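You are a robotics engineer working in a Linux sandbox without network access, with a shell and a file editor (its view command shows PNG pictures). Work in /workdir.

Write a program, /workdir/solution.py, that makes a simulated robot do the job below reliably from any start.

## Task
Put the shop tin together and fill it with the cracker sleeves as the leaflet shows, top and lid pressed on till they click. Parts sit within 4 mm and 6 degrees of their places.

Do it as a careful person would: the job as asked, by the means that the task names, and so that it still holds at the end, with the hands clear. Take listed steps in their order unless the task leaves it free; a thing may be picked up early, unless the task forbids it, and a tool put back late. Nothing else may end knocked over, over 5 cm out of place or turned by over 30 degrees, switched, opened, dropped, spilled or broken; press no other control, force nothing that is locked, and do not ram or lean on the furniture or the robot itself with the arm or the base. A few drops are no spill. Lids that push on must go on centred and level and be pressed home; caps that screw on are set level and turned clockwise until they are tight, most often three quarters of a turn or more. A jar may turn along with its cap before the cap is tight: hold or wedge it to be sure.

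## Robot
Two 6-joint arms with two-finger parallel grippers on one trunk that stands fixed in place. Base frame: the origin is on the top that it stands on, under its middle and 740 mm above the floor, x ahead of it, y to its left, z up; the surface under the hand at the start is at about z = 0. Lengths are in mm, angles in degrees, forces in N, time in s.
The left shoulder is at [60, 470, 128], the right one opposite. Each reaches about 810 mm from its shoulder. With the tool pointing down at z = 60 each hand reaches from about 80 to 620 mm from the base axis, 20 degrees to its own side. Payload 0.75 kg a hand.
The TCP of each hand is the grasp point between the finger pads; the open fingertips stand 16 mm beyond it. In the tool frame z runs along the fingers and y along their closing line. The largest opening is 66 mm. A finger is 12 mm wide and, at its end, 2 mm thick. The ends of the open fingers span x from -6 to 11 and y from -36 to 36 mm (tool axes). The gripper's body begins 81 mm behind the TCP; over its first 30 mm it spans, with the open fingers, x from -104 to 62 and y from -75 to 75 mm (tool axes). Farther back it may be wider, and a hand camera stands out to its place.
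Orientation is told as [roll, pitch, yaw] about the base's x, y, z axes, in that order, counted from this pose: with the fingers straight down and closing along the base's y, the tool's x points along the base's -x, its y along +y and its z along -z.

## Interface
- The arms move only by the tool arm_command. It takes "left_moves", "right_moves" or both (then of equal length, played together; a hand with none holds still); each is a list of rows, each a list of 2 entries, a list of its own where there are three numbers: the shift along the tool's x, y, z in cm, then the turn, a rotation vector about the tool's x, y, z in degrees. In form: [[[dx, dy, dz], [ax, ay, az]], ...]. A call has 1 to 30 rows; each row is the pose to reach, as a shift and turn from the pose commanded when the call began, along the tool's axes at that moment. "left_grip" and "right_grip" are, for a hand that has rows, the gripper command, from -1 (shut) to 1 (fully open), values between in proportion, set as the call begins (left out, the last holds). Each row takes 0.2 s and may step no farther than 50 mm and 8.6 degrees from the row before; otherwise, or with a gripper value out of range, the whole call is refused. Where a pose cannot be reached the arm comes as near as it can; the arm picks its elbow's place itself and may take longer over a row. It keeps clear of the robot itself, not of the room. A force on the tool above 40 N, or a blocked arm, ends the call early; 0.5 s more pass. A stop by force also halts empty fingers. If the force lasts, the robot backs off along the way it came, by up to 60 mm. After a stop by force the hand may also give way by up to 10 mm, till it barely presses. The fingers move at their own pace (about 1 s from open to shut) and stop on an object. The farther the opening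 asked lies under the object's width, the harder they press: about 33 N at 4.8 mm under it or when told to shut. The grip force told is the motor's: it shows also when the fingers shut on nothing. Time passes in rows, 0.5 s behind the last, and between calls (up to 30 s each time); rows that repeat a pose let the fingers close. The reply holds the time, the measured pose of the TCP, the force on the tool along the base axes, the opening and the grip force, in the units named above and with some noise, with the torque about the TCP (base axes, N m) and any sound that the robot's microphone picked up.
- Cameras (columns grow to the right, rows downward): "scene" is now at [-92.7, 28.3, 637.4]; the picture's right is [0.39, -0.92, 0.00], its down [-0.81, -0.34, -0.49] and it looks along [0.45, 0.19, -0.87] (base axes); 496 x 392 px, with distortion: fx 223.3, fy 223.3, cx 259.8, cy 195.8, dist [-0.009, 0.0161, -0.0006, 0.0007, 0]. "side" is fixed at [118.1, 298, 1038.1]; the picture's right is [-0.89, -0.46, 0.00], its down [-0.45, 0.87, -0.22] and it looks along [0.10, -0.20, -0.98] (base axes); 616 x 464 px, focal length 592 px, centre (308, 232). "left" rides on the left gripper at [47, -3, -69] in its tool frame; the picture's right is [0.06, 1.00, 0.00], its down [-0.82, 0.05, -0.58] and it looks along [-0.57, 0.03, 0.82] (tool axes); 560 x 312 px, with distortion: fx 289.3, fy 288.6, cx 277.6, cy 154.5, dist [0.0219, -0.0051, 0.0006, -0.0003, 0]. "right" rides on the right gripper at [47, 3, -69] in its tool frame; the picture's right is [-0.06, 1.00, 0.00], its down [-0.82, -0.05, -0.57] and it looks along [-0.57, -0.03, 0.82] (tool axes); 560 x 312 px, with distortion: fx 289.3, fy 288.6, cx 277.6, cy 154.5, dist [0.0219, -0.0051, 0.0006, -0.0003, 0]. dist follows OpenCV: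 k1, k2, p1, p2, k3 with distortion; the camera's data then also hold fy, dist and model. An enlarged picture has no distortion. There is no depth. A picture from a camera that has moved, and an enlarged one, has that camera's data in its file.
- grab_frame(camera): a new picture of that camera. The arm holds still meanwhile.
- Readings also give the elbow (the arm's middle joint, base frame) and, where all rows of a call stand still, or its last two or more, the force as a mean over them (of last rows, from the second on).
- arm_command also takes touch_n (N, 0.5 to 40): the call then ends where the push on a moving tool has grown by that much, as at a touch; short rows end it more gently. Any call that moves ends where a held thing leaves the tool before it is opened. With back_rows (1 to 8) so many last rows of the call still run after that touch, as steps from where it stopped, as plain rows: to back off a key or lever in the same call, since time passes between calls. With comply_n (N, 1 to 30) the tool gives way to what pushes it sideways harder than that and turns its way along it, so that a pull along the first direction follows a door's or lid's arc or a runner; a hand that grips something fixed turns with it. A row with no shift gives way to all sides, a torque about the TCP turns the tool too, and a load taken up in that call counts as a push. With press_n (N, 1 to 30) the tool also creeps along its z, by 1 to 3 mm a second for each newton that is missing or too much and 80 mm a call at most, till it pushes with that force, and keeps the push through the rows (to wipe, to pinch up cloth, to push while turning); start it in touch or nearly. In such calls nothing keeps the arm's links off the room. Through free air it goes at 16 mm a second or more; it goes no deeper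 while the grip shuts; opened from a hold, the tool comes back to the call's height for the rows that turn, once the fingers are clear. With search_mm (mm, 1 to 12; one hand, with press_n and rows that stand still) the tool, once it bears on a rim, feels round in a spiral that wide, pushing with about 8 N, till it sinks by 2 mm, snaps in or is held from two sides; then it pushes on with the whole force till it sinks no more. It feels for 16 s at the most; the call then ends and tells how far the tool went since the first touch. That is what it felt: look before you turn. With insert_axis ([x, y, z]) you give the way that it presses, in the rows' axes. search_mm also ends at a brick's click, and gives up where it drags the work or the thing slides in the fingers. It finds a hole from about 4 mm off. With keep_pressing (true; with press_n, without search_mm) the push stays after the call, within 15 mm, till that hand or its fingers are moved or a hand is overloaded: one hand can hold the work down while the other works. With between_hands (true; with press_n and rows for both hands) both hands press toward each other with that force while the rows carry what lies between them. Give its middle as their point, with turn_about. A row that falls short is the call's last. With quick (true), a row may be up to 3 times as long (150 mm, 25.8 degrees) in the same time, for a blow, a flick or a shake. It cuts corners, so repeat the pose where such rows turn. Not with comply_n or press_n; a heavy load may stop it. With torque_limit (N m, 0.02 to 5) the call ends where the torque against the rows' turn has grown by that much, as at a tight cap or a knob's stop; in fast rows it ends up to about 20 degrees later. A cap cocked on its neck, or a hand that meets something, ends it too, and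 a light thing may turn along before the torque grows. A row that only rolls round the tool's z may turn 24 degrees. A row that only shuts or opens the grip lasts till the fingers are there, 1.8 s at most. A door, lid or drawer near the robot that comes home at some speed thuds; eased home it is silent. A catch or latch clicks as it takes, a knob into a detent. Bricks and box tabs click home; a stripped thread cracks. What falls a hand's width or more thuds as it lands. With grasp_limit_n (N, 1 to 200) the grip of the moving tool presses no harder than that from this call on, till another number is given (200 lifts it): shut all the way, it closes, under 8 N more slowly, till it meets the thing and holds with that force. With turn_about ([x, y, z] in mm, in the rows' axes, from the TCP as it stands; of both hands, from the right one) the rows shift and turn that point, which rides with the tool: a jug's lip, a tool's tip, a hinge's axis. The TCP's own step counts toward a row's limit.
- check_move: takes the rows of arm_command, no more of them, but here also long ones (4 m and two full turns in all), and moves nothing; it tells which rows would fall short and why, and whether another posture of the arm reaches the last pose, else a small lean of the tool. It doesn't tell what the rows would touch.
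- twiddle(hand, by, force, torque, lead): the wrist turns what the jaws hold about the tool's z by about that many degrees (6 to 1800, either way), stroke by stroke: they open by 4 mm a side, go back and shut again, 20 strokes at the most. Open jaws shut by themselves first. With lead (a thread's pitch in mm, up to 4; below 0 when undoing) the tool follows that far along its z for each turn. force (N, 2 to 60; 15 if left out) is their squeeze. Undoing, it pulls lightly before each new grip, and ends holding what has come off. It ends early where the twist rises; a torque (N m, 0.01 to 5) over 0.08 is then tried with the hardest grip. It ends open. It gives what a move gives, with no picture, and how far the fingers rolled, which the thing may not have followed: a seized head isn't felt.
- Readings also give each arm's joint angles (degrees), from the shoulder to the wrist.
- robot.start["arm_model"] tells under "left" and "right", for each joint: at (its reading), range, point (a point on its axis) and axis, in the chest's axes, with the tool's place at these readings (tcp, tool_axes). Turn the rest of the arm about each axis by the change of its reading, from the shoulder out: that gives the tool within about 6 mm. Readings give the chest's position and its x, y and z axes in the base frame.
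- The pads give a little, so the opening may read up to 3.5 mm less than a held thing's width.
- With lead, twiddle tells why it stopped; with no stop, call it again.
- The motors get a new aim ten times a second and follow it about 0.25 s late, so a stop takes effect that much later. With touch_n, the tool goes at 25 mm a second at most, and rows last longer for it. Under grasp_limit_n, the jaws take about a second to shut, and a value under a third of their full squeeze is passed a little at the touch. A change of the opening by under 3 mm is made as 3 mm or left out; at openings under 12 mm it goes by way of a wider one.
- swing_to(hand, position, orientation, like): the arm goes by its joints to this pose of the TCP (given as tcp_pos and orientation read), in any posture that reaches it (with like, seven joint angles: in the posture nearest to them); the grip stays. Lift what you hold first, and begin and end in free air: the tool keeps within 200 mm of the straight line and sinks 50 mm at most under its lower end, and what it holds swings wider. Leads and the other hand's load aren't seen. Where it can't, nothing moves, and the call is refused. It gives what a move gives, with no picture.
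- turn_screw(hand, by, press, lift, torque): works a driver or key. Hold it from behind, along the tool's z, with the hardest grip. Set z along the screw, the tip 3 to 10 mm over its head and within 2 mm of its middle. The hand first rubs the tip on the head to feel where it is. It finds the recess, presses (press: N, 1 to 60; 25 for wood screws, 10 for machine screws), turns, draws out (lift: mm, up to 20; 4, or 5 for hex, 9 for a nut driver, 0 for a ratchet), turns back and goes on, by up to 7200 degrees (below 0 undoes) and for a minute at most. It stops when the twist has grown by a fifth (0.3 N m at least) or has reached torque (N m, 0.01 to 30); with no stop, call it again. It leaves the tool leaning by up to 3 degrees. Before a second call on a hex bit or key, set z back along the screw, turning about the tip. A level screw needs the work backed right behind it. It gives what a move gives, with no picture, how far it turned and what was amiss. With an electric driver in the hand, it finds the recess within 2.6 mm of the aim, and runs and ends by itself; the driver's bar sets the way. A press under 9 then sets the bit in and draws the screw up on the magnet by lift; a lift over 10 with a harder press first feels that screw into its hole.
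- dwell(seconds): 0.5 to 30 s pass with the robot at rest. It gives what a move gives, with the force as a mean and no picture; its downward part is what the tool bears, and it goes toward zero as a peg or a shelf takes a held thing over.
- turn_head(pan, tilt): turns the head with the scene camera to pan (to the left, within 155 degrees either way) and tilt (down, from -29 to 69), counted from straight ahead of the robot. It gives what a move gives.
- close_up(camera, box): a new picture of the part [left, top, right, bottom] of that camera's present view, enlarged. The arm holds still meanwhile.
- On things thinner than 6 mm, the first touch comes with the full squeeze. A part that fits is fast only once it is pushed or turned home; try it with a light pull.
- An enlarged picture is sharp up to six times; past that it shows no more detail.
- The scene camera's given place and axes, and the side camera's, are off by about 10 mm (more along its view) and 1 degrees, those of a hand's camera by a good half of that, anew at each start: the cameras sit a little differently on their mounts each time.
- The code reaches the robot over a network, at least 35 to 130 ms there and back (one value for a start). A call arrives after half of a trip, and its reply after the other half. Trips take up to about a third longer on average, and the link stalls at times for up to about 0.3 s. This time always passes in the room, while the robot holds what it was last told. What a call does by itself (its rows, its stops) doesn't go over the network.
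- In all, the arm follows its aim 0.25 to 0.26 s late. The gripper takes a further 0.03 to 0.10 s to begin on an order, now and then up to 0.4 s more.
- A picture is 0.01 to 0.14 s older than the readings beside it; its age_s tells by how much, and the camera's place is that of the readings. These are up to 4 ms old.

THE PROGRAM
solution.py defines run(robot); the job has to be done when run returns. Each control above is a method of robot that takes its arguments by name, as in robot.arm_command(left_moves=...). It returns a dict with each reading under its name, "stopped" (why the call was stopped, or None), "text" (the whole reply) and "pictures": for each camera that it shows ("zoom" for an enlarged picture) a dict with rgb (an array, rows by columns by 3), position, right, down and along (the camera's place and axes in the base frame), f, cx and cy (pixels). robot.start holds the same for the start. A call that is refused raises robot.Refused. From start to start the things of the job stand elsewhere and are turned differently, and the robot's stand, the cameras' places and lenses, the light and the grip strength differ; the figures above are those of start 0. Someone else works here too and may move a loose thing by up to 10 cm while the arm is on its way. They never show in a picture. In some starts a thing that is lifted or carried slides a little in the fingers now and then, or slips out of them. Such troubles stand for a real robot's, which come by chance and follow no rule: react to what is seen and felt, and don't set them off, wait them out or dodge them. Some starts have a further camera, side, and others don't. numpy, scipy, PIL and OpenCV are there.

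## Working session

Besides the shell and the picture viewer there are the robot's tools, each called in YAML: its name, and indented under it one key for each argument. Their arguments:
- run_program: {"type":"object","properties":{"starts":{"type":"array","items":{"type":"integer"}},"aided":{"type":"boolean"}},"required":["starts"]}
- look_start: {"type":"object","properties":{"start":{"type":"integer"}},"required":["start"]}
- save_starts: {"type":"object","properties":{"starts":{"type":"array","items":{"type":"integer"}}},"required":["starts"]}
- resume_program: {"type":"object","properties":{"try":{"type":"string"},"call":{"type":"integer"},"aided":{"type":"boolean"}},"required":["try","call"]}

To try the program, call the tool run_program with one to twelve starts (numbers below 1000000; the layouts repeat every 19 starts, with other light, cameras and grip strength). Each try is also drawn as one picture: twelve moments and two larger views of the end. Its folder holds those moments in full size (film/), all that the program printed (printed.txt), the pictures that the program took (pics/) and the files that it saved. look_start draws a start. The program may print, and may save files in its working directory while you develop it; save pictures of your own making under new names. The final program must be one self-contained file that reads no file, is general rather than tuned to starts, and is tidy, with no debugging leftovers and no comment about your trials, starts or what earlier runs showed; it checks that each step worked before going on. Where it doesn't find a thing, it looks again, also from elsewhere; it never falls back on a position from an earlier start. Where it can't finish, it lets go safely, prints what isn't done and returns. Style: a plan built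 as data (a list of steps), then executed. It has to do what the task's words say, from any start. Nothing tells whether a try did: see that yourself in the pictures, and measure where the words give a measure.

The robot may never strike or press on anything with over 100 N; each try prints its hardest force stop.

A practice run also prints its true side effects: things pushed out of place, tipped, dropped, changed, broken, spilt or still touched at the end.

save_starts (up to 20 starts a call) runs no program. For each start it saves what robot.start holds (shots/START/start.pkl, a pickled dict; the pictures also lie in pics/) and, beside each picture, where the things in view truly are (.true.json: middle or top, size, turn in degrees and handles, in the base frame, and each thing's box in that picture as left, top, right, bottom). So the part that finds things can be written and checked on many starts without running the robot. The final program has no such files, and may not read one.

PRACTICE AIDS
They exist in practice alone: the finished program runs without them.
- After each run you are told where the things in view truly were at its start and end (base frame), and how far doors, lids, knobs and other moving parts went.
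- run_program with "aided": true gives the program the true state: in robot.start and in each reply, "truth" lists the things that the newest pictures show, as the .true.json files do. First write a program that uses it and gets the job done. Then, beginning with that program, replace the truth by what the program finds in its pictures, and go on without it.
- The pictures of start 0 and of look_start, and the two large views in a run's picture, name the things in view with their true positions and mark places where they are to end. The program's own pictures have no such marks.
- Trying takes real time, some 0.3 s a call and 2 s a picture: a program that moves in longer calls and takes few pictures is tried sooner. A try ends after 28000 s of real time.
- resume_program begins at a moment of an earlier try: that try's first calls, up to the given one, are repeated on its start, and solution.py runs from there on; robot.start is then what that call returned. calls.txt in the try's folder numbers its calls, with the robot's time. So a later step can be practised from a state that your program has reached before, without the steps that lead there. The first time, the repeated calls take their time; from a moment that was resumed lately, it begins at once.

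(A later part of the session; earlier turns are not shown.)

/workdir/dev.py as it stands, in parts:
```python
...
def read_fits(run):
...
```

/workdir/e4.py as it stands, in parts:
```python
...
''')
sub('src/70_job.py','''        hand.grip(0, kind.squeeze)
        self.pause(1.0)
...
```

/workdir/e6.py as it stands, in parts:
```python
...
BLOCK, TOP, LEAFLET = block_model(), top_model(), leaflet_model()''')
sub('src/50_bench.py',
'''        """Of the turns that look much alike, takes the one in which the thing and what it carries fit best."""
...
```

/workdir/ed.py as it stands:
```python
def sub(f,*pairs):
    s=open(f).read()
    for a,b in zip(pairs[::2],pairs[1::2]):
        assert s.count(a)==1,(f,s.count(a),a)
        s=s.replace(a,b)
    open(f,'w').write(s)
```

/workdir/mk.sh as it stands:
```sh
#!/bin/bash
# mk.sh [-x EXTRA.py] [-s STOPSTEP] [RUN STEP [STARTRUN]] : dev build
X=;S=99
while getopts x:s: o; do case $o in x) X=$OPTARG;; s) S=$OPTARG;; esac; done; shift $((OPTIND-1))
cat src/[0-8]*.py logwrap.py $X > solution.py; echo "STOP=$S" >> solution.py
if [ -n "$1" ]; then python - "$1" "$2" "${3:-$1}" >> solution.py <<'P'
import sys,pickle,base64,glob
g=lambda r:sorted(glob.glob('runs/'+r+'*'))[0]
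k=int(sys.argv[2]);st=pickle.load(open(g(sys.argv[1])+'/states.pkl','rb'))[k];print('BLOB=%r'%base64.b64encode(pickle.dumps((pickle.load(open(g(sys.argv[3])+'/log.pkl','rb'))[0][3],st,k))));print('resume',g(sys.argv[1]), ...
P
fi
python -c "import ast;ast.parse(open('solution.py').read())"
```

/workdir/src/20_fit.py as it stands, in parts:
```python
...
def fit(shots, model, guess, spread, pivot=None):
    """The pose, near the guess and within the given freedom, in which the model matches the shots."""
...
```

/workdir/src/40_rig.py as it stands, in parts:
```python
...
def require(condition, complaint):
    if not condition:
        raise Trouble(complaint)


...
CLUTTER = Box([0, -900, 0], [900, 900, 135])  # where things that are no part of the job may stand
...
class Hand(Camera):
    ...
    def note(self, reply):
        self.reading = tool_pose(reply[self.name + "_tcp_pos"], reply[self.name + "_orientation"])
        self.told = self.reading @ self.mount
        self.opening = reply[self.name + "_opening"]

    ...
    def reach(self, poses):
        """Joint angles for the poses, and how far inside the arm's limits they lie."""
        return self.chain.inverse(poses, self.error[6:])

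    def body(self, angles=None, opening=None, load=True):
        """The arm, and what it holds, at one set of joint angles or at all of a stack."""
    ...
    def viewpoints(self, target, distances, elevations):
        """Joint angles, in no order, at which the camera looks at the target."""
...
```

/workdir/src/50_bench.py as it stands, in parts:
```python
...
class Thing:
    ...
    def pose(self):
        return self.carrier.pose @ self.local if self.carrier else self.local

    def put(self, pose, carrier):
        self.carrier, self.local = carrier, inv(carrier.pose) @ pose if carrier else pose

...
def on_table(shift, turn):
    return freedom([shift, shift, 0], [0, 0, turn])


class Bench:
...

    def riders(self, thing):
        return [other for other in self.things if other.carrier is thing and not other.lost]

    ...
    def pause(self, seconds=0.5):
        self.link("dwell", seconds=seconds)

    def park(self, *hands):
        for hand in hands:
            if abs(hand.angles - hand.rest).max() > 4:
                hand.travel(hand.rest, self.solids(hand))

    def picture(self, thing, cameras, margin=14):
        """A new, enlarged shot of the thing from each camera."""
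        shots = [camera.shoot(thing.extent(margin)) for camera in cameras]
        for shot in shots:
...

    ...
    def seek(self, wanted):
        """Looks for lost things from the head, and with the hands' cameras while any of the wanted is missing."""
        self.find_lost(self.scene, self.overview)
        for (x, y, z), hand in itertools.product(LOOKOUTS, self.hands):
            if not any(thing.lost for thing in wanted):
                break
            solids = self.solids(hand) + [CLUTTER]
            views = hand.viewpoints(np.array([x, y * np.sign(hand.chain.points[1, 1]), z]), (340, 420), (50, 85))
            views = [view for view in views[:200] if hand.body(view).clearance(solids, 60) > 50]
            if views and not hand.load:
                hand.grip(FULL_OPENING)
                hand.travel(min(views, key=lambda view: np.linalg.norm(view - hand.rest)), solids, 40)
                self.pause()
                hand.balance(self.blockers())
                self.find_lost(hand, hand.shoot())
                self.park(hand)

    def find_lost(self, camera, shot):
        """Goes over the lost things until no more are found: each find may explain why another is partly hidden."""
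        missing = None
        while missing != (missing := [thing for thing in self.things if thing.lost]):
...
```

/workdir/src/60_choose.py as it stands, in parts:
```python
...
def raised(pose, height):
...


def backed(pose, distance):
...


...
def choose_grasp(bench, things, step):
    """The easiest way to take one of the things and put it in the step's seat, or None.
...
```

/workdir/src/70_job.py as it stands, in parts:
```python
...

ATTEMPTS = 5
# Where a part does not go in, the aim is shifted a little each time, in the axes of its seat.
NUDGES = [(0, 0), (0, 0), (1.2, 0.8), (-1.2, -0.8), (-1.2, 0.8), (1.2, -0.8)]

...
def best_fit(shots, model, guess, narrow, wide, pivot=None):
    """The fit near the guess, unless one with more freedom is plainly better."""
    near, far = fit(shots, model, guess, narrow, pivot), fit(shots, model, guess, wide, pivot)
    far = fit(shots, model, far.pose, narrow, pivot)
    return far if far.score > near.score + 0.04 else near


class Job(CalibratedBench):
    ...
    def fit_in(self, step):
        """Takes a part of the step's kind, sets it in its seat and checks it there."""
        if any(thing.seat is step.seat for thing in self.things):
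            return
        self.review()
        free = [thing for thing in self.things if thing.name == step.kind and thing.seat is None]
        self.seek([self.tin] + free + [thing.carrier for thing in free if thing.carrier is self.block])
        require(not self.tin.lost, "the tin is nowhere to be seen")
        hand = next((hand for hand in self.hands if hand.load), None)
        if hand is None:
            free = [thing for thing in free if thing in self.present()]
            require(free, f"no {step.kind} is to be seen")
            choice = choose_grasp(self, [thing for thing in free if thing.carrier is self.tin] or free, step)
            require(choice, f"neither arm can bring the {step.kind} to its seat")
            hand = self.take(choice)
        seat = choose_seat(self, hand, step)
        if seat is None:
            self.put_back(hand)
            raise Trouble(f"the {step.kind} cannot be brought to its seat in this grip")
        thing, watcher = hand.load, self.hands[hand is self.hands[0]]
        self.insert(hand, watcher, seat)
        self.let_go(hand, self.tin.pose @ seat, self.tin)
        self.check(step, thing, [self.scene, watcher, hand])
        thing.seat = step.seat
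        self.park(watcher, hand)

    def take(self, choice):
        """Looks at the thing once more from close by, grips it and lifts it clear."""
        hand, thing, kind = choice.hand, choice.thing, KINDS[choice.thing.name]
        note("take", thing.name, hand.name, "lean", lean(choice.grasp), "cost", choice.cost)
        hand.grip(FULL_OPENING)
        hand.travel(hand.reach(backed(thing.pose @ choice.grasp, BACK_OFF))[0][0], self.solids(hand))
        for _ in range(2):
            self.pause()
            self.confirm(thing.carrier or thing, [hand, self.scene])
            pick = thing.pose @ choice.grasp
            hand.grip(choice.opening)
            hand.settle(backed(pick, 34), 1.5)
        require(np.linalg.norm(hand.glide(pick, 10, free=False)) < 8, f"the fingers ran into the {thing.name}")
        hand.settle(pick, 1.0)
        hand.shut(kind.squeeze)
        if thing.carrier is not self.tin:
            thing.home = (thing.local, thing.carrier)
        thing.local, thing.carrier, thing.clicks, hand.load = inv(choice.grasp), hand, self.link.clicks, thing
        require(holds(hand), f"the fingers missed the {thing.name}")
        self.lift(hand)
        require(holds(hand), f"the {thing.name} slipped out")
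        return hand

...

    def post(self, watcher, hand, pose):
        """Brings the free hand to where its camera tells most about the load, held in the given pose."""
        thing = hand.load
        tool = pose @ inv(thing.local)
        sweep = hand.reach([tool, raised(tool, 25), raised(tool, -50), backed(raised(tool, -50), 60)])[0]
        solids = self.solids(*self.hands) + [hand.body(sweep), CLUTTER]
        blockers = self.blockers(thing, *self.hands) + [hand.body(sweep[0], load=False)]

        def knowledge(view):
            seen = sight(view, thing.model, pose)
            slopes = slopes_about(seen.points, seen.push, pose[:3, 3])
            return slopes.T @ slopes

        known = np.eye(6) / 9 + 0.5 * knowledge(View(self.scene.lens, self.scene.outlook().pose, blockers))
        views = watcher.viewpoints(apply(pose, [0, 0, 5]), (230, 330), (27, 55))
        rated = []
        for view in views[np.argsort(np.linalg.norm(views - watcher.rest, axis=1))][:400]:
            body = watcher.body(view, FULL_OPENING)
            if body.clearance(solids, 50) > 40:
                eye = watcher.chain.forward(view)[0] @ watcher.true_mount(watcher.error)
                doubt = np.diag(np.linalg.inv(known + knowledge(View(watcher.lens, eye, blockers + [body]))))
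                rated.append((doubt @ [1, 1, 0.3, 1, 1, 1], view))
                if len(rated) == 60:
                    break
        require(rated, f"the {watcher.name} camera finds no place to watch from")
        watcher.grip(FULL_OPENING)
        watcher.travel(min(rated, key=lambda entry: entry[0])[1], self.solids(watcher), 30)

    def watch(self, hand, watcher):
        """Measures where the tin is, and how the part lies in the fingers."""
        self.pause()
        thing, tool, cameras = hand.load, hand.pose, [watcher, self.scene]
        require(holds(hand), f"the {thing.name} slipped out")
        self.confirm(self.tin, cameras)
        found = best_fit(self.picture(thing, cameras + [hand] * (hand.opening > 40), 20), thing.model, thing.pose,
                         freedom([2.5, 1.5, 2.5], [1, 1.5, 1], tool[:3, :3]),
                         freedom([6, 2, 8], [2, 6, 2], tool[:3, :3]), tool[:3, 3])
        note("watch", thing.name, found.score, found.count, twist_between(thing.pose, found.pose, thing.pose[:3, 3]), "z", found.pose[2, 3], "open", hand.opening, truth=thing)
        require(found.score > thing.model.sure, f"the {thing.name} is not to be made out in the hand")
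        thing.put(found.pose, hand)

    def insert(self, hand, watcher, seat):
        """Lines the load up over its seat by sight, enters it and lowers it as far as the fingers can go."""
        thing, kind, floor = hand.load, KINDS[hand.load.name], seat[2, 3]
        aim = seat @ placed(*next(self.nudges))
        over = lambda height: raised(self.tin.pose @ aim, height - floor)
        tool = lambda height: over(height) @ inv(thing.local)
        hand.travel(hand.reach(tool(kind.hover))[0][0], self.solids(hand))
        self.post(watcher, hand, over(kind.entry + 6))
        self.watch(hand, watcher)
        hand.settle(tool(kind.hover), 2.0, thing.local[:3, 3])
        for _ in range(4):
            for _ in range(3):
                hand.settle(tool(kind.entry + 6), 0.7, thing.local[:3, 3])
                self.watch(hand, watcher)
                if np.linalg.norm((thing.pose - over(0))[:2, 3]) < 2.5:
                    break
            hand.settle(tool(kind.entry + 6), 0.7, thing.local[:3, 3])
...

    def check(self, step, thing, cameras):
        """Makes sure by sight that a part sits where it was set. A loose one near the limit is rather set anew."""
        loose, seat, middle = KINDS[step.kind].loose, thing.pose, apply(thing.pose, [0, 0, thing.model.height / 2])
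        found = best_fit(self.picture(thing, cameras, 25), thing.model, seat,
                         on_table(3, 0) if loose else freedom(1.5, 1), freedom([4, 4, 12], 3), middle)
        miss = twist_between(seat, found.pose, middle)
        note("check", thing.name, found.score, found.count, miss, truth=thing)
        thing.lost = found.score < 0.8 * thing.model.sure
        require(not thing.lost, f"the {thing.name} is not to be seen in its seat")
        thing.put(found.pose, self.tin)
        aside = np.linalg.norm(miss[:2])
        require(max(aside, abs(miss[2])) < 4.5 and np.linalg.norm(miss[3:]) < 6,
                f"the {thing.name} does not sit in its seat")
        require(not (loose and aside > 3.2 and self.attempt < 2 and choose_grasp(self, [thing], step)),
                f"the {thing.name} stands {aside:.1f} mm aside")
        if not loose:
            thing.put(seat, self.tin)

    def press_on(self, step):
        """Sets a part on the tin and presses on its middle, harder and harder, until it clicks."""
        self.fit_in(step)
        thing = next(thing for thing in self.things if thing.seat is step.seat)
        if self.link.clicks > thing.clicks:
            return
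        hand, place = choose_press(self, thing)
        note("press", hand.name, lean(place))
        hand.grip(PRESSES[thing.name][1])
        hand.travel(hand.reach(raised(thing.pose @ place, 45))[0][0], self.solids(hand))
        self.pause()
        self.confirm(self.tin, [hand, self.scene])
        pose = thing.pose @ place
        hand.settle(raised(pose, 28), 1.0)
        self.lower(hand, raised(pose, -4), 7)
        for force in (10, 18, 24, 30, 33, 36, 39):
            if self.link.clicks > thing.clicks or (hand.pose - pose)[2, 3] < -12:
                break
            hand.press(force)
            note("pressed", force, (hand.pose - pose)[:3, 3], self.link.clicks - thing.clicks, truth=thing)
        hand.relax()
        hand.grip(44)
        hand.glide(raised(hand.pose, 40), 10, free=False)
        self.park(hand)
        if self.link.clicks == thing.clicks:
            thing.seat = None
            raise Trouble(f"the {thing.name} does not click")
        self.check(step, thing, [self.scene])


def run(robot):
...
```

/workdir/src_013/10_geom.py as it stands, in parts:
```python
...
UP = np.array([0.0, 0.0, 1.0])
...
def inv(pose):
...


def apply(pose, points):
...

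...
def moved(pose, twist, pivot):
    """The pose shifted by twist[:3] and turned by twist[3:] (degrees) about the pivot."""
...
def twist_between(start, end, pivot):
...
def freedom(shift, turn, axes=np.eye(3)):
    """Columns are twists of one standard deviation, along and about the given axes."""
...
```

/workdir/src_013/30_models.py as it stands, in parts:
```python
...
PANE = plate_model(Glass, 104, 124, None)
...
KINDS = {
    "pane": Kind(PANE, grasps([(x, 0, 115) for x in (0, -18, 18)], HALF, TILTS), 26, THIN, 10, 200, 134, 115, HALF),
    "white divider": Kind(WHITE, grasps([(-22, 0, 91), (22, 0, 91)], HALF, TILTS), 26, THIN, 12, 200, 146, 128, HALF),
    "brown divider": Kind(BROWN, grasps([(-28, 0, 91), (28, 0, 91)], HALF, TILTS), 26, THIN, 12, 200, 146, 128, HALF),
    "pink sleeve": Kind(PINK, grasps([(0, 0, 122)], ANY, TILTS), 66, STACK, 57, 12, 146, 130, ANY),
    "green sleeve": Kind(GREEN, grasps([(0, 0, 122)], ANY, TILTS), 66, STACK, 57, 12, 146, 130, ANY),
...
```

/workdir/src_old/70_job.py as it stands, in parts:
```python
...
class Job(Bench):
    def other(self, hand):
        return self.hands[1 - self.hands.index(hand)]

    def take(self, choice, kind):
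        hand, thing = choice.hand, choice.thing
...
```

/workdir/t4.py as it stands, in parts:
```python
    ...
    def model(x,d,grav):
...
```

```bash
cd /workdir && for f in sd2.py sc6.py sc7.py pc.py pc2.py fk.py ev.py wl.py gr.py ed.py vf.py; do echo "#### $f"; cat $f; done; ls runs | tail -20
```

```text
#### sd2.py
"""per placed sleeve: watch shots, tool poses, landing truth"""
from fk import *
import sys,re
out=[]
for run in sorted(sum((glob.glob('runs/'+a+'*') for a in sys.argv[1:]),[])):
    O=open(run+'/out.txt').read().split('\n')
    if not any('released' in o for o in O): continue
    L,F=read_fits(run);j=fake(run[5:],8);cur=None
    def tool(h,n):
        h.note([l[3] for l in L[:n+1] if 'left_tcp_pos' in l[3]][-1]);return h.pose
    for o in O:
        w=o.split()
        if len(w)<4: continue
        n=int(w[0].split('/')[0]);k=int(w[1][1:])
        if w[2]=='take' and w[4]=='sleeve':
            h=j.hands[w[5]=='right'];g=[l[0] for l in L[n:] if l[2].get(h.name+'_grip')==-1]
            if g: cur=dict(run=run[-1],model=w[3].upper(),watch=[],grasp=tool(h,g[0]+1),side=w[5])
        elif cur is None: continue
        elif w[2]=='confirm' and w[3]=='tin': tin=F[k]['fit'].pose
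        elif w[2]=='watch' and w[4]=='sleeve': f=F[k-2];cur['watch'].append(dict(shots=f['load'](),guess=f['guess'],tool=tool(h,n),tin=tin))
        elif w[2]=='release': cur['release']=tool(h,n);cur['tin']=tin
        elif w[2]=='released': cur['land']=np.array(re.search(r'\[(.*?)\]',o).group(1).split(),float)
        elif w[2]=='check' and w[4]=='sleeve': f=F[k-2];cur['check']=dict(shots=f['load'](),guess=f['guess']);out.append(cur);cur=None
for c in out:
    for s in c['check']['shots']+[s for w in c['watch'] for s in w['shots']]: s.rgb=s.rgb.astype('f2')
pickle.dump(out,open('sleeves2.pkl','wb'));print(len(out))
#### sc6.py
from fk import *
D=pickle.load(open('sleeves2.pkl','rb'));np.set_printoptions(suppress=True,precision=1,linewidth=200)
for c in D:
    for s in c['check']['shots']+[s for w in c['watch'] for s in w['shots']]: s.rgb=s.rgb.astype('f4')
def rep(name,E):
    E=np.array(E);n=np.linalg.norm(E,axis=1);print('%-40s rms %.2f top %s mean %s'%(name,np.sqrt((n**2).mean()),np.sort(n)[::-1][:4],E.mean(0)),flush=True)
def check(name,spread,cams=slice(None),M=None):
    rep(name,[(inv(c['tin'])@fit(c['check']['shots'][cams],(M or globals())[c['model']],c['check']['guess'],spread).pose)[:2,3]-c['land'][:2] for c in D])
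def held(name,shift,turn,cams=slice(None),which=slice(None),M=None,fuse=False):
    E=[]
    for c in D:
        w0=c['watch'][0];local=inv(w0['tool'])@w0['guess']
        up=inv(c['grasp'])[:3,2];a=np.cross(local[:3,2],up);a=a*[0,1,0];local=moved(local,np.r_[0,0,0,np.degrees(a)],np.zeros(3));prior=local
        for w in c['watch'][which]:
            t=w['tool'];local=inv(t)@fit(w['shots'][cams],(M or globals())[c['model']],t@(prior if fuse else local),freedom(shift,turn,t[:3,:3]),t[:3,3]).pose
        E.append((inv(c['tin'])@c['release']@local)[:2,3]-c['land'][:2])
    rep(name,E)
if __name__=='__main__':
    check('flat',on_table(3,0));check('z1.5',freedom([3,3,1.5],0));check('z3',freedom([3,3,3],0));check('z1.5 hands',freedom([3,3,1.5],0),slice(1,3));check('z1.5 no own',freedom([3,3,1.5],0),slice(0,2))
    n=[2.5,1.5,2.5]
    held('as is',n,[1,1.5,1]);held('no own',n,[1,1.5,1],slice(0,2));held('not last',n,[1,1.5,1],which=slice(0,-1));held('no tilt',n,0);held('tilt .2',n,.2,fuse=True,which=slice(-2,-1));held('tilt y only',n,[0,1,0],which=slice(0,-1))
#### sc7.py
from sc6 import *
G=[];H=[]
for c in D:
    m=globals()[c['model']];w=c['watch'][-2];t=w['tool'];w0=c['watch'][0];local=inv(w0['tool'])@w0['guess']
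    up=inv(c['grasp'])[:3,2];a=np.cross(local[:3,2],up)*[0,1,0];local=moved(local,np.r_[0,0,0,np.degrees(a)],np.zeros(3));row=[]
    for d in (0,2,4):
        g=t@moved(local,np.r_[0,0,0,0,d,0.],np.zeros(3));nar=freedom([2.5,1.5,2.5],.15,t[:3,:3])
        near=fit(w['shots'],m,g,nar,t[:3,3]);far=fit(w['shots'],m,g,freedom([6,2,8],[2,6,2],t[:3,:3]),t[:3,3]);far=fit(w['shots'],m,far.pose,nar,t[:3,3]);row.append(far.score-near.score)
    G.append(row)
print(np.sort(100*np.array(G),axis=0).T.round())
#### pc.py
from fk import *
import re
np.set_printoptions(suppress=True,precision=2,linewidth=200)
e=PANE.edges;TOPE=Glass([np.vstack([line([-52,s,124],[52,s,124],1.5) for s in(-1.5,1.5)]+[line([i*52,s,112],[i*52,s,124],1.5) for i in(-1,1) for s in(-1.5,1.5)])],PANE.solids,None)
R={k:[] for k in('full+','full-','top+','top-','each+')};ims=[]
for run in sorted(glob.glob('runs/01[34]*')):
    O=[o for o in open(run+'/out.txt') if 'check pane' in o]
    if not O: continue
    L,F=read_fits(run);j=fake(run[5:],6)
    for i,o in enumerate(O):
        f=F[int(o.split()[1][1:])-2];S=f['load']();g=f['guess'];mid=apply(g,[0,0,62])
        a=fit(S,PANE,g,freedom(1.5,1),mid);R['full+'].append(a.score);R['top+'].append(fit(S,TOPE,g,freedom(1.5,1),mid).score)
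        if a.score<.225 and len(ims)<9: ims+=[overlay(s,[(PANE,a.pose)]) for s in S];print(run[-1],i,[round(fit([s],PANE,a.pose,freedom(.5,.3),mid).score,2) for s in S])
        for d in (-9,9):
            g2=g@placed(0,d,0) if (inv(j.tin.pose)@g@placed(0,d,0))[:2,3].__abs__().max()<60 else g@placed(0,0,-9)
            R['full-'].append(fit(S,PANE,g2,freedom(1.5,1),mid).score);R['top-'].append(fit(S,TOPE,g2,freedom(1.5,1),mid).score)
for k,v in R.items(): print(k,np.sort(v)[:24] if '+' in k else np.sort(v)[::-1][:24])
sheet(ims,3,scale=.9)
#### pc2.py
from fk import *
A={'watch':[],'check':[]}
for run in sorted(glob.glob('runs/01[34]*')):
    L,F=read_fits(run)
    for kind in A:
      for o in [o for o in open(run+'/out.txt') if kind+' pane' in o]:
        f=F[int(o.split()[1][1:])];S=f['load']();g=f['fit'].pose
        for s in S[:2]:
            r=fit([s],PANE,g,freedom(.2,.1));e=unit(apply(inv(g),s.pose[:3,3])-[0,0,62]);A[kind].append((abs(e[1]),r.score,r.count,s.tag[1]=='scene'))
for k,v in A.items():
    v=np.array(v)
    for sc in(1,0):
      print(k,sc,' | '.join('%.2f: n%d %.2f/%.2f'%(a,m.sum(),np.median(v[m,1]),v[m,1].min()) for a,b in zip((0,.05,.1,.15,.2,.3,.5),(.05,.1,.15,.2,.3,.5,1)) for m in [(v[:,0]>=a)&(v[:,0]<b)&(v[:,2]>10)&(v[:,3]==sc)] if m.any()))
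#### fk.py
"""fake(run, step): a Job in the logged state, without a robot"""
from dev import *
import dev
dev.note=lambda *a,**k:None
def fake(run,k):
    run=sorted(glob.glob('/workdir/runs/'+run+'*'))[0];L=pickle.load(open(run+'/log.pkl','rb'));st=pickle.load(open(run+'/states.pkl','rb'))[k]
    class R: start=L[0][3]
    for c,p in R.start['pictures'].items(): p['rgb']=np.zeros((392,496,3) if c=='scene' else (312,560,3))
    j=Job(R);j.things=[j.tin,j.leaflet,j.block][:len(st['things'])]+[Thing(t[0],KINDS[t[0]].model) for t in st['things'][3:]]
    ref=lambda c:None if c is None else (j.things+j.hands)[c]
    for t,(n,l,c,lost,home,seat,clicks) in zip(j.things,st['things']):
        t.local,t.carrier,t.lost,t.home,t.seat,t.clicks=l,ref(c),lost,(home[0],ref(home[1])),None if seat is None else PLAN[seat].seat,clicks
    for c,v in zip([j.scene]+j.hands,st['cams']):
        c.error,c.white=v[:2]
        if v[3] is not None: c.lead,c.command=v[2:4]
    r=[l[3] for l in L[:st['n']+1] if 'left_tcp_pos' in l[3]][-1]
    for h in j.hands: h.note(r)
    return j
#### ev.py
"""ev.py RUN.. : seat errors from the last truth of aided runs, and the notable lines"""
from dev import *
import sys
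def seats(tr):
    tin=[t for t in tr if t['name']=='blue shop tin'][0];T=inv(placed(*tin['centre'][:2],0,tin['yaw']));out=[]
    for t in tr:
        p=apply(T,t['centre']);n=t['name']
        if np.hypot(*p[:2])>90 or t is tin: continue
        if 'sleeve' in n:
            e=p-[31*np.sign(p[0]),31*np.sign(p[1]),67];ok=(p[0]*p[1]<0)==('pink' in n);out.append('%s%s(%.0f,%.0f)=%.1f'%(n[0],'' if ok else '!WRONG',p[0],p[1],np.linalg.norm(e)))
        elif 'pane' in n:
            k=np.argmax(abs(p[:2]));out.append('pane(%.1f,%.0f,%.0f)'%(abs(p[k]),p[1-k],p[2]-66))
        elif 'divider' in n: out.append('%s(%.0f,%.0f,%.0f;%.0f)'%(n[0],p[0],p[1],p[2]-54,wrap(t['yaw']-tin['yaw']-90*('brown' in n),180)))
        else: out.append('%s(%.0f,%.0f,%.0f)'%(n.split()[-1],*p))
    return ' '.join(out)
if __name__=='__main__':
  for a in sys.argv[1:]:
    for run in sorted(glob.glob('runs/'+a+'*')):
        L=pickle.load(open(run+'/log.pkl','rb'));O=open(run+'/out.txt').read().split('\n')
        last={}
        for l in L:
            tr=l[3].get('truth')
            if tr and sum('sleeve' in t['name'] or 'pane' in t['name'] for t in tr)>=7 and any(t['name']=='blue shop tin' for t in tr): last=tr
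        print('##',run[5:],O[-2][:40],seats(last) if last else '')
        for o in O:
            if any(w in o for w in('TROUBLE','!!','not in','Error','File "')): print('   ',o[:170])
#### wl.py
"""notable watch/confirm/check lines"""
import glob,re,sys,numpy as np,collections
S=collections.defaultdict(list)
for run in sorted(sum((glob.glob('runs/'+a+'*') for a in sys.argv[1:]),[])):
    for o in open(run+'/out.txt'):
        m=re.match(r'\S+ \S+ (watch|check|confirm) ([a-z ]+) ([\d.]+) (\d+) \[(.*?)\]',o)
        if not m: continue
        v=np.array(m.group(5).split(),float);S[m.group(1),m.group(2).split()[-1] if 'sleeve' in m.group(2) else m.group(2)].append(float(m.group(3)))
        if m.group(1)=='watch' and (np.linalg.norm(v[:3])>6 or np.linalg.norm(v[3:])>2.5) or m.group(1)=='check' and (np.linalg.norm(v[:3])>3.4 or np.linalg.norm(v[3:])>3): print(run[5:].replace('_start',':'),o.strip()[:135])
for k in sorted(S): print(*k,len(S[k]),'med %.2f'%np.median(S[k]),'low',np.sort(S[k])[:4].tolist())
#### gr.py
import pickle,glob,sys
for run in sorted(sum((glob.glob('runs/'+a+'*') for a in sys.argv[1:]),[])):
    L=pickle.load(open(run+'/log.pkl','rb'));out=[]
    for i,(n,c,kw,r,dt) in enumerate(L):
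        for s in('left','right'):
            if kw.get(s+'_grip')==-1 and kw.get('grasp_limit_n',200)<100:
                seq=[]
                for l in L[i:]:
                    if l[0]>n and s+'_grip' in l[2]: break
                    if s+'_opening' in l[3]: seq.append((l[3][s+'_opening'],l[3][s+'_grip_force']))
                out.append('%d%s %.1f/%.1f>%.1f/%.1f'%(n,s[0],*seq[1],*seq[-1]))
    print(run[5:],' | '.join(out))
#### ed.py
def sub(f,*pairs):
    s=open(f).read()
    for a,b in zip(pairs[::2],pairs[1::2]):
        assert s.count(a)==1,(f,s.count(a),a)
        s=s.replace(a,b)
    open(f,'w').write(s)
#### vf.py
"""vf.py RUN idx.. : overlays of logged fits (yellow fit, cyan guess with g)"""
from dev import *
import sys
L,F=read_fits(sys.argv[1])
if len(sys.argv)==2:
    print(' '.join('%d:%s/%s/%.2f'%(k,f['model'],''.join(c[0] for c in f['cams']),f['fit'].score) for k,f in enumerate(F)))
else:
    ims=[]
    for a in sys.argv[2:]:
        f=F[int(a.rstrip('gn'))];m=globals()[f['model']]
        for sh in f['load'](): ims.append(overlay(sh,[] if a[-1]=='n' else [(m,f['fit'].pose)]+([(m,f['guess'],(0,255,255))] if a[-1]=='g' else [])))
    sheet(ims,min(3,len(ims)) if len(ims)!=4 else 2)
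004_start0
005_start0
005_start1
005_start7
006_start0
007_start0
008_start0
009_start0
010_start0
011_start0
012_start0
013_start1
013_start2
013_start3
014_start4
014_start5
014_start6
014_start7
014_start8
014_start9
```

```bash
cd /workdir && cat > e7.py <<'EOF'
from ed import sub
sub('src/70_job.py',
'''    return far if far.score > near.score + 0.04 else near''',
'''    return far if far.score > max(1.09 * near.score, near.score + 0.035) else near''',
'''        self.check(step, thing, [self.scene, watcher, hand])
        thing.seat = step.seat
        self.park(watcher, hand)
''',
'''        self.park(hand)
        self.check(step, thing, [self.scene, watcher])
        thing.seat = step.seat
        self.park(*self.hands)
''',
'''        thing.local, thing.carrier, thing.clicks, hand.load = inv(choice.grasp), hand, self.link.clicks, thing
''',
'''        askew = twist_between(inv(choice.grasp), inv(hand.pose) @ thing.pose, np.zeros(3))
        thing.local = moved(inv(choice.grasp), askew * UNGUIDED, np.zeros(3))
        thing.carrier, thing.clicks, hand.load = hand, self.link.clicks, thing
''',
'''ATTEMPTS = 5
''',
'''ATTEMPTS = 5
UNGUIDED = np.array([1, 0, 1, 0, 1, 0])  # the ways in which shutting jaws leave a thing as it stands
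''',
'''    def post(self, watcher, hand, pose):
        """Brings the free hand to where its camera tells most about the load, held in the given pose."""
        thing = hand.load
        tool = pose @ inv(thing.local)
        sweep = hand.reach([tool, raised(tool, 25), raised(tool, -50), backed(raised(tool, -50), 60)])[0]
        solids = self.solids(*self.hands) + [hand.body(sweep), CLUTTER]
        blockers = self.blockers(thing, *self.hands) + [hand.body(sweep[0], load=False)]
''',
'''    def post(self, watcher, thing, pose):
        """Brings a free hand to where its camera tells most about the thing, held or standing in the given pose."""
        hand = self.other(watcher)
        sweep = [hand.angles]
        if hand.load:
            tool = pose @ inv(thing.local)
            sweep = hand.reach([tool, raised(tool, 25), raised(tool, -50), backed(raised(tool, -50), 60)])[0]
        solids = self.solids(*self.hands) + [hand.body(np.array(sweep)), CLUTTER]
        blockers = self.blockers(thing, *self.hands) + [hand.body(sweep[0], load=False)]
        target, elevations = (5, (27, 55)) if hand.load else (0.8 * thing.model.height, (35, 75))
''',
'''        views = watcher.viewpoints(apply(pose, [0, 0, 5]), (230, 330), (27, 55))
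''',
'''        views = watcher.viewpoints(apply(pose, target * UP), (230, 330), elevations)
''',
'''        thing, watcher = hand.load, self.hands[hand is self.hands[0]]
''',
'''        thing, watcher = hand.load, self.other(hand)
''',
'''        self.post(watcher, hand, over(kind.entry + 6))
''',
'''        self.post(watcher, thing, over(kind.entry + 6))
''',
'''        found = best_fit(self.picture(thing, cameras + [hand] * (hand.opening > 40), 20), thing.model, thing.pose,
                         freedom([2.5, 1.5, 2.5], [1, 1.5, 1], tool[:3, :3]),
''',
'''        tilt = 0.15 if KINDS[thing.name].loose else [1, 1.5, 1]
        found = best_fit(self.picture(thing, cameras + [hand] * (hand.opening > 40), 20), thing.model, thing.pose,
                         freedom([2.5, 1.5, 2.5], tilt, tool[:3, :3]),
''',
'''        found = best_fit(self.picture(thing, cameras, 25), thing.model, seat,
                         on_table(3, 0) if loose else freedom(1.5, 1), freedom([4, 4, 12], 3), middle)
''',
'''        narrow, wide = freedom([3, 3, 1.5], 0) if loose else freedom(1.5, 1), freedom([4, 4, 12], 3)
        look = lambda *cameras: best_fit(self.picture(thing, cameras, 25), thing.model, seat, narrow, wide, middle)
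        found = look(*cameras)
        for hand in self.hands:
            if found.score < thing.model.sure:
                note("again", hand.name, found.score)
                self.park(self.other(hand))
                self.post(hand, thing, seat)
                self.pause()
                found = max(found, look(hand), key=score_of)
''')
sub('src/50_bench.py',
'''    def riders(self, thing):''',
'''    def other(self, hand):
        return self.hands[hand is self.hands[0]]

    def riders(self, thing):''')
EOF
python e7.py && cat > pc3.py <<'EOF'
from fk import *
np.set_printoptions(suppress=True,precision=2,linewidth=200)
R=[]
for run in sorted(glob.glob('runs/01[34]*')):
    O=[o for o in open(run+'/out.txt') if 'check pane' in o]
    if not O: continue
    L,F=read_fits(run)
    for i,o in enumerate(O):
        f=F[int(o.split()[1][1:])-2];S=f['load']();g=f['guess'];mid=apply(g,[0,0,62])
        a=best_fit(S[:2],PANE,g,freedom(1.5,1),freedom([4,4,12],3),mid);t=twist_between(g,a.pose,mid)
        b=best_fit(S[:2],PANE,raised(g,-12),freedom(1.5,1),freedom([4,4,12],3),mid);u=twist_between(raised(g,-12),b.pose,mid)
        R.append([a.score,np.linalg.norm(t[:3]),np.linalg.norm(t[3:]),b.score,u[2]])
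R=np.array(R);print(R[np.argsort(R[:,0])].T)
EOF
python pc3.py
```

```text
[[  0.24   0.24   0.27   0.32   0.32   0.34   0.34   0.35   0.36   0.37   0.4    0.41   0.41   0.43   0.45   0.46   0.49   0.56   0.57   0.58   0.6    0.65   0.66   0.74]
 [  0.87   1.     1.92   0.43   0.99   6.55  11.53  12.7    0.95   8.06   4.9    1.07   3.18   1.33   1.74   0.35   1.85   1.78   1.54   1.44   5.86   1.97   1.57   0.65]
 [  0.4    0.99   0.37   0.28   0.71   5.17   4.99   8.41   0.36   9.8    5.1    1.89   1.71   0.92   0.21   0.62   0.14   0.95   0.56   0.82   6.48   0.79   0.79   0.61]
 [  0.35   0.36   0.32   0.32   0.28   0.31   0.33   0.26   0.29   0.22   0.24   0.41   0.34   0.44   0.46   0.46   0.49   0.55   0.57   0.49   0.66   0.64   0.6    0.55]
 [-10.6  -30.4  -28.39  13.87  14.03  11.68   0.32  24.23  22.08  -1.23  20.82  12.42   1.23  15.18  12.14  12.05  12.5   11.46  12.15   7.46   5.5   10.92  11.61  12.16]]
```

```bash
cd /workdir && cat > pc3.py <<'EOF'
from fk import *
np.set_printoptions(suppress=True,precision=2,linewidth=220)
D=[]
for run in sorted(glob.glob('runs/01[34]*')):
    O=[o for o in open(run+'/out.txt') if 'check pane' in o]
    if not O: continue
    L,F=read_fits(run)
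    for i,o in enumerate(O):
        f=F[int(o.split()[1][1:])-2];D.append((f['load'](),f['guess']))
for name,cams in (('sw',slice(0,2)),('w',slice(1,2)),('all',slice(0,3))):
    R=[]
    for S,g in D:
        mid=apply(g,[0,0,62]);n=freedom([1.5,1,1],.5,g[:3,:3])
        R.append([fit(S[cams],PANE,raised(g,h),n,mid+h*UP).score for h in (0,7,12,18,25)])
    R=np.array(R);R=R[np.argsort(R[:,0])]
    print(name);print((100*R[:,0]).round());print((100*R[:,1:].max(1)).round())
EOF
python pc3.py
```

```text
sw
[24. 25. 28. 28. 29. 29. 30. 31. 32. 32. 32. 35. 36. 42. 42. 45. 46. 50. 57. 57. 58. 65. 66. 74.]
[23. 22. 16. 21. 15. 20. 18. 21. 23. 31. 29. 34. 35. 20. 37. 38. 28. 30. 31. 47. 33. 38. 41. 29.]
w
[12. 29. 32. 34. 38. 38. 39. 40. 40. 42. 42. 42. 45. 45. 47. 47. 49. 52. 52. 55. 60. 62. 69. 74.]
[19. 30. 29. 34. 36. 37. 28. 23. 30. 20. 38. 42. 43. 43. 41. 20. 42. 51. 26. 52. 53. 53. 67. 29.]
all
[20. 21. 21. 21. 23. 24. 25. 26. 26. 27. 28. 28. 29. 31. 33. 33. 35. 37. 40. 43. 49. 50. 53. 54.]
[10. 13. 20. 14. 18. 13. 22. 20. 29. 10. 15. 15. 25. 15. 30. 22. 24. 18. 19. 30. 21. 23. 27. 37.]
```

```bash
cd /workdir && cat >> pc3.py <<'EOF'
EOF
python - <<'EOF'
import re
s=open('/workdir/pc3.py').read()
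s=s[:s.index('for name,cams')]+'''
for name,cams in (('sw',slice(0,2)),('w',slice(1,2))):
    R=[]
    for S,g in D:
        mid=apply(g,[0,0,62]);n=freedom(1,.5);w=freedom([1,1,12],.5)
        a=best_fit(S[cams],PANE,g,n,w,mid);t=twist_between(g,a.pose,mid)
        b=best_fit(S[cams],PANE,raised(g,-12),n,w,mid);u=twist_between(raised(g,-12),b.pose,mid)
        R.append([a.score,np.linalg.norm(t[:2]),t[2],np.linalg.norm(t[3:]),u[2]])
    R=np.array(R);print(name);print(R[np.argsort(R[:,0])].T.round(2))
'''
open('/workdir/pc3.py','w').write(s)
EOF
python pc3.py
```

```text
sw
[[  0.24   0.27   0.28   0.29   0.29   0.3    0.3    0.31   0.32   0.32   0.32   0.35   0.41   0.42   0.42   0.45   0.46   0.5    0.57   0.58   0.58   0.65   0.66   0.74]
 [  0.46   1.8    1.09   1.53   0.41   1.72   1.21   0.8    0.81   0.32   0.51   0.42   1.54   0.82   0.53   1.7    0.38   1.7    1.55   1.3    1.88   1.91   1.69   0.37]
 [  0.61   0.45   0.01 -32.     1.44  -0.36   1.44  -0.24   0.37   0.33   1.01   0.85  -3.26   0.95   0.19   0.12   0.03   0.51   0.15  -0.73  -0.56  -1.08  -0.43  -0.43]
 [  0.16   0.33   0.25   0.57   0.53   0.59   0.58   0.24   0.16   0.2    0.41   0.27   1.63   0.54   0.4    0.2    0.58   0.12   0.47   0.55   0.69   0.56   0.46   0.28]
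 [ 12.8   12.45  11.92 -35.17  13.76   8.29  13.57  11.68  12.42 -21.1   13.13  12.93   8.81  13.45  12.33  12.14  12.05  12.51  12.15  11.09  11.9   10.9   11.57  11.46]]
w
[[  0.12   0.29   0.32   0.33   0.37   0.38   0.39   0.4    0.41   0.42   0.42   0.42   0.45   0.46   0.47   0.47   0.49   0.52   0.52   0.55   0.58   0.62   0.69   0.74]
 [  1.66   1.08   0.51   0.63   1.78   0.74   0.78   1.23   0.87   0.82   1.12   0.53   0.28   0.93   1.35   1.36   1.34   0.57   1.02   0.24   1.85   1.53   1.12   0.37]
 [ -1.03   0.99   1.01   0.35   0.76   1.03   0.45   1.46  -0.32   0.95   0.64   0.19   0.9    1.43   0.9    0.57   0.29   0.71  -0.     0.42   2.56   0.3    1.29  -0.43]
 [  0.84   0.46   0.41   0.3    0.38   0.53   0.17   0.66   0.49   0.54   0.2    0.4    0.54   0.43   0.48   0.55   0.12   0.25   0.35   0.28   0.97   0.46   0.46   0.28]
 [-14.96  14.09  13.13  13.92  13.11  13.88  12.63  13.7   11.42  13.45  13.07  12.33  13.75  15.74  13.41  12.81  16.83  12.86  11.9   12.54  15.49  12.38  14.27  11.46]]
```

```bash
cd /workdir && cat > e7.py <<'EOF'
s=open('src/70_job.py').read()
a=s.index('    def check(self');b=s.index('    def press_on(self')
s=s[:a]+'''    def check(self, step, thing, cameras):
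        """Makes sure by sight that a part sits where it was set; in doubt, each hand takes a closer look.

        A loose part near the limit is rather set anew.
        """
        loose, seat, middle = KINDS[step.kind].loose, thing.pose, apply(thing.pose, thing.model.height / 2 * UP)
        narrow = freedom([3, 3, 1.5], 0) if loose else freedom(1.2, 0.7)
        wide = freedom([1, 1, 12], 0.5) if thing.model.clear else freedom([4, 4, 12], 3)
        shots = self.picture(thing, cameras, 25)
        for hand in self.hands + [None]:
            found = best_fit(shots, thing.model, seat, narrow, wide, middle)
            miss = twist_between(seat, found.pose, middle)
            aside = np.linalg.norm(miss[:2])
            seated = max(aside, abs(miss[2])) < 4.5 and np.linalg.norm(miss[3:]) < 6
            note("check", thing.name, found.score, found.count, miss, len(shots), truth=thing)
            if hand is None or seated and found.score > thing.model.sure:
                break
            self.park(self.other(hand))
            self.post(hand, thing, seat)
            self.pause()
            shots += self.picture(thing, [hand], 25)
        thing.lost = found.score < 0.7 * thing.model.sure
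        require(not thing.lost, f"the {thing.name} is not to be seen in its seat")
        thing.put(found.pose if loose or not seated else seat, self.tin)
        require(seated, f"the {thing.name} does not sit in its seat")
        require(not (loose and aside > 3.2 and self.attempt < 2 and choose_grasp(self, [thing], step)),
                f"the {thing.name} stands {aside:.1f} mm aside")

'''+s[b:]
s=s.replace('''        self.check(step, thing, [self.scene])
''','''        self.check(step, thing, [self.scene])
        self.park(*self.hands)
''')
open('src/70_job.py','w').write(s)
EOF
python e7.py && ./mk.sh
```

```text
(no output)
```

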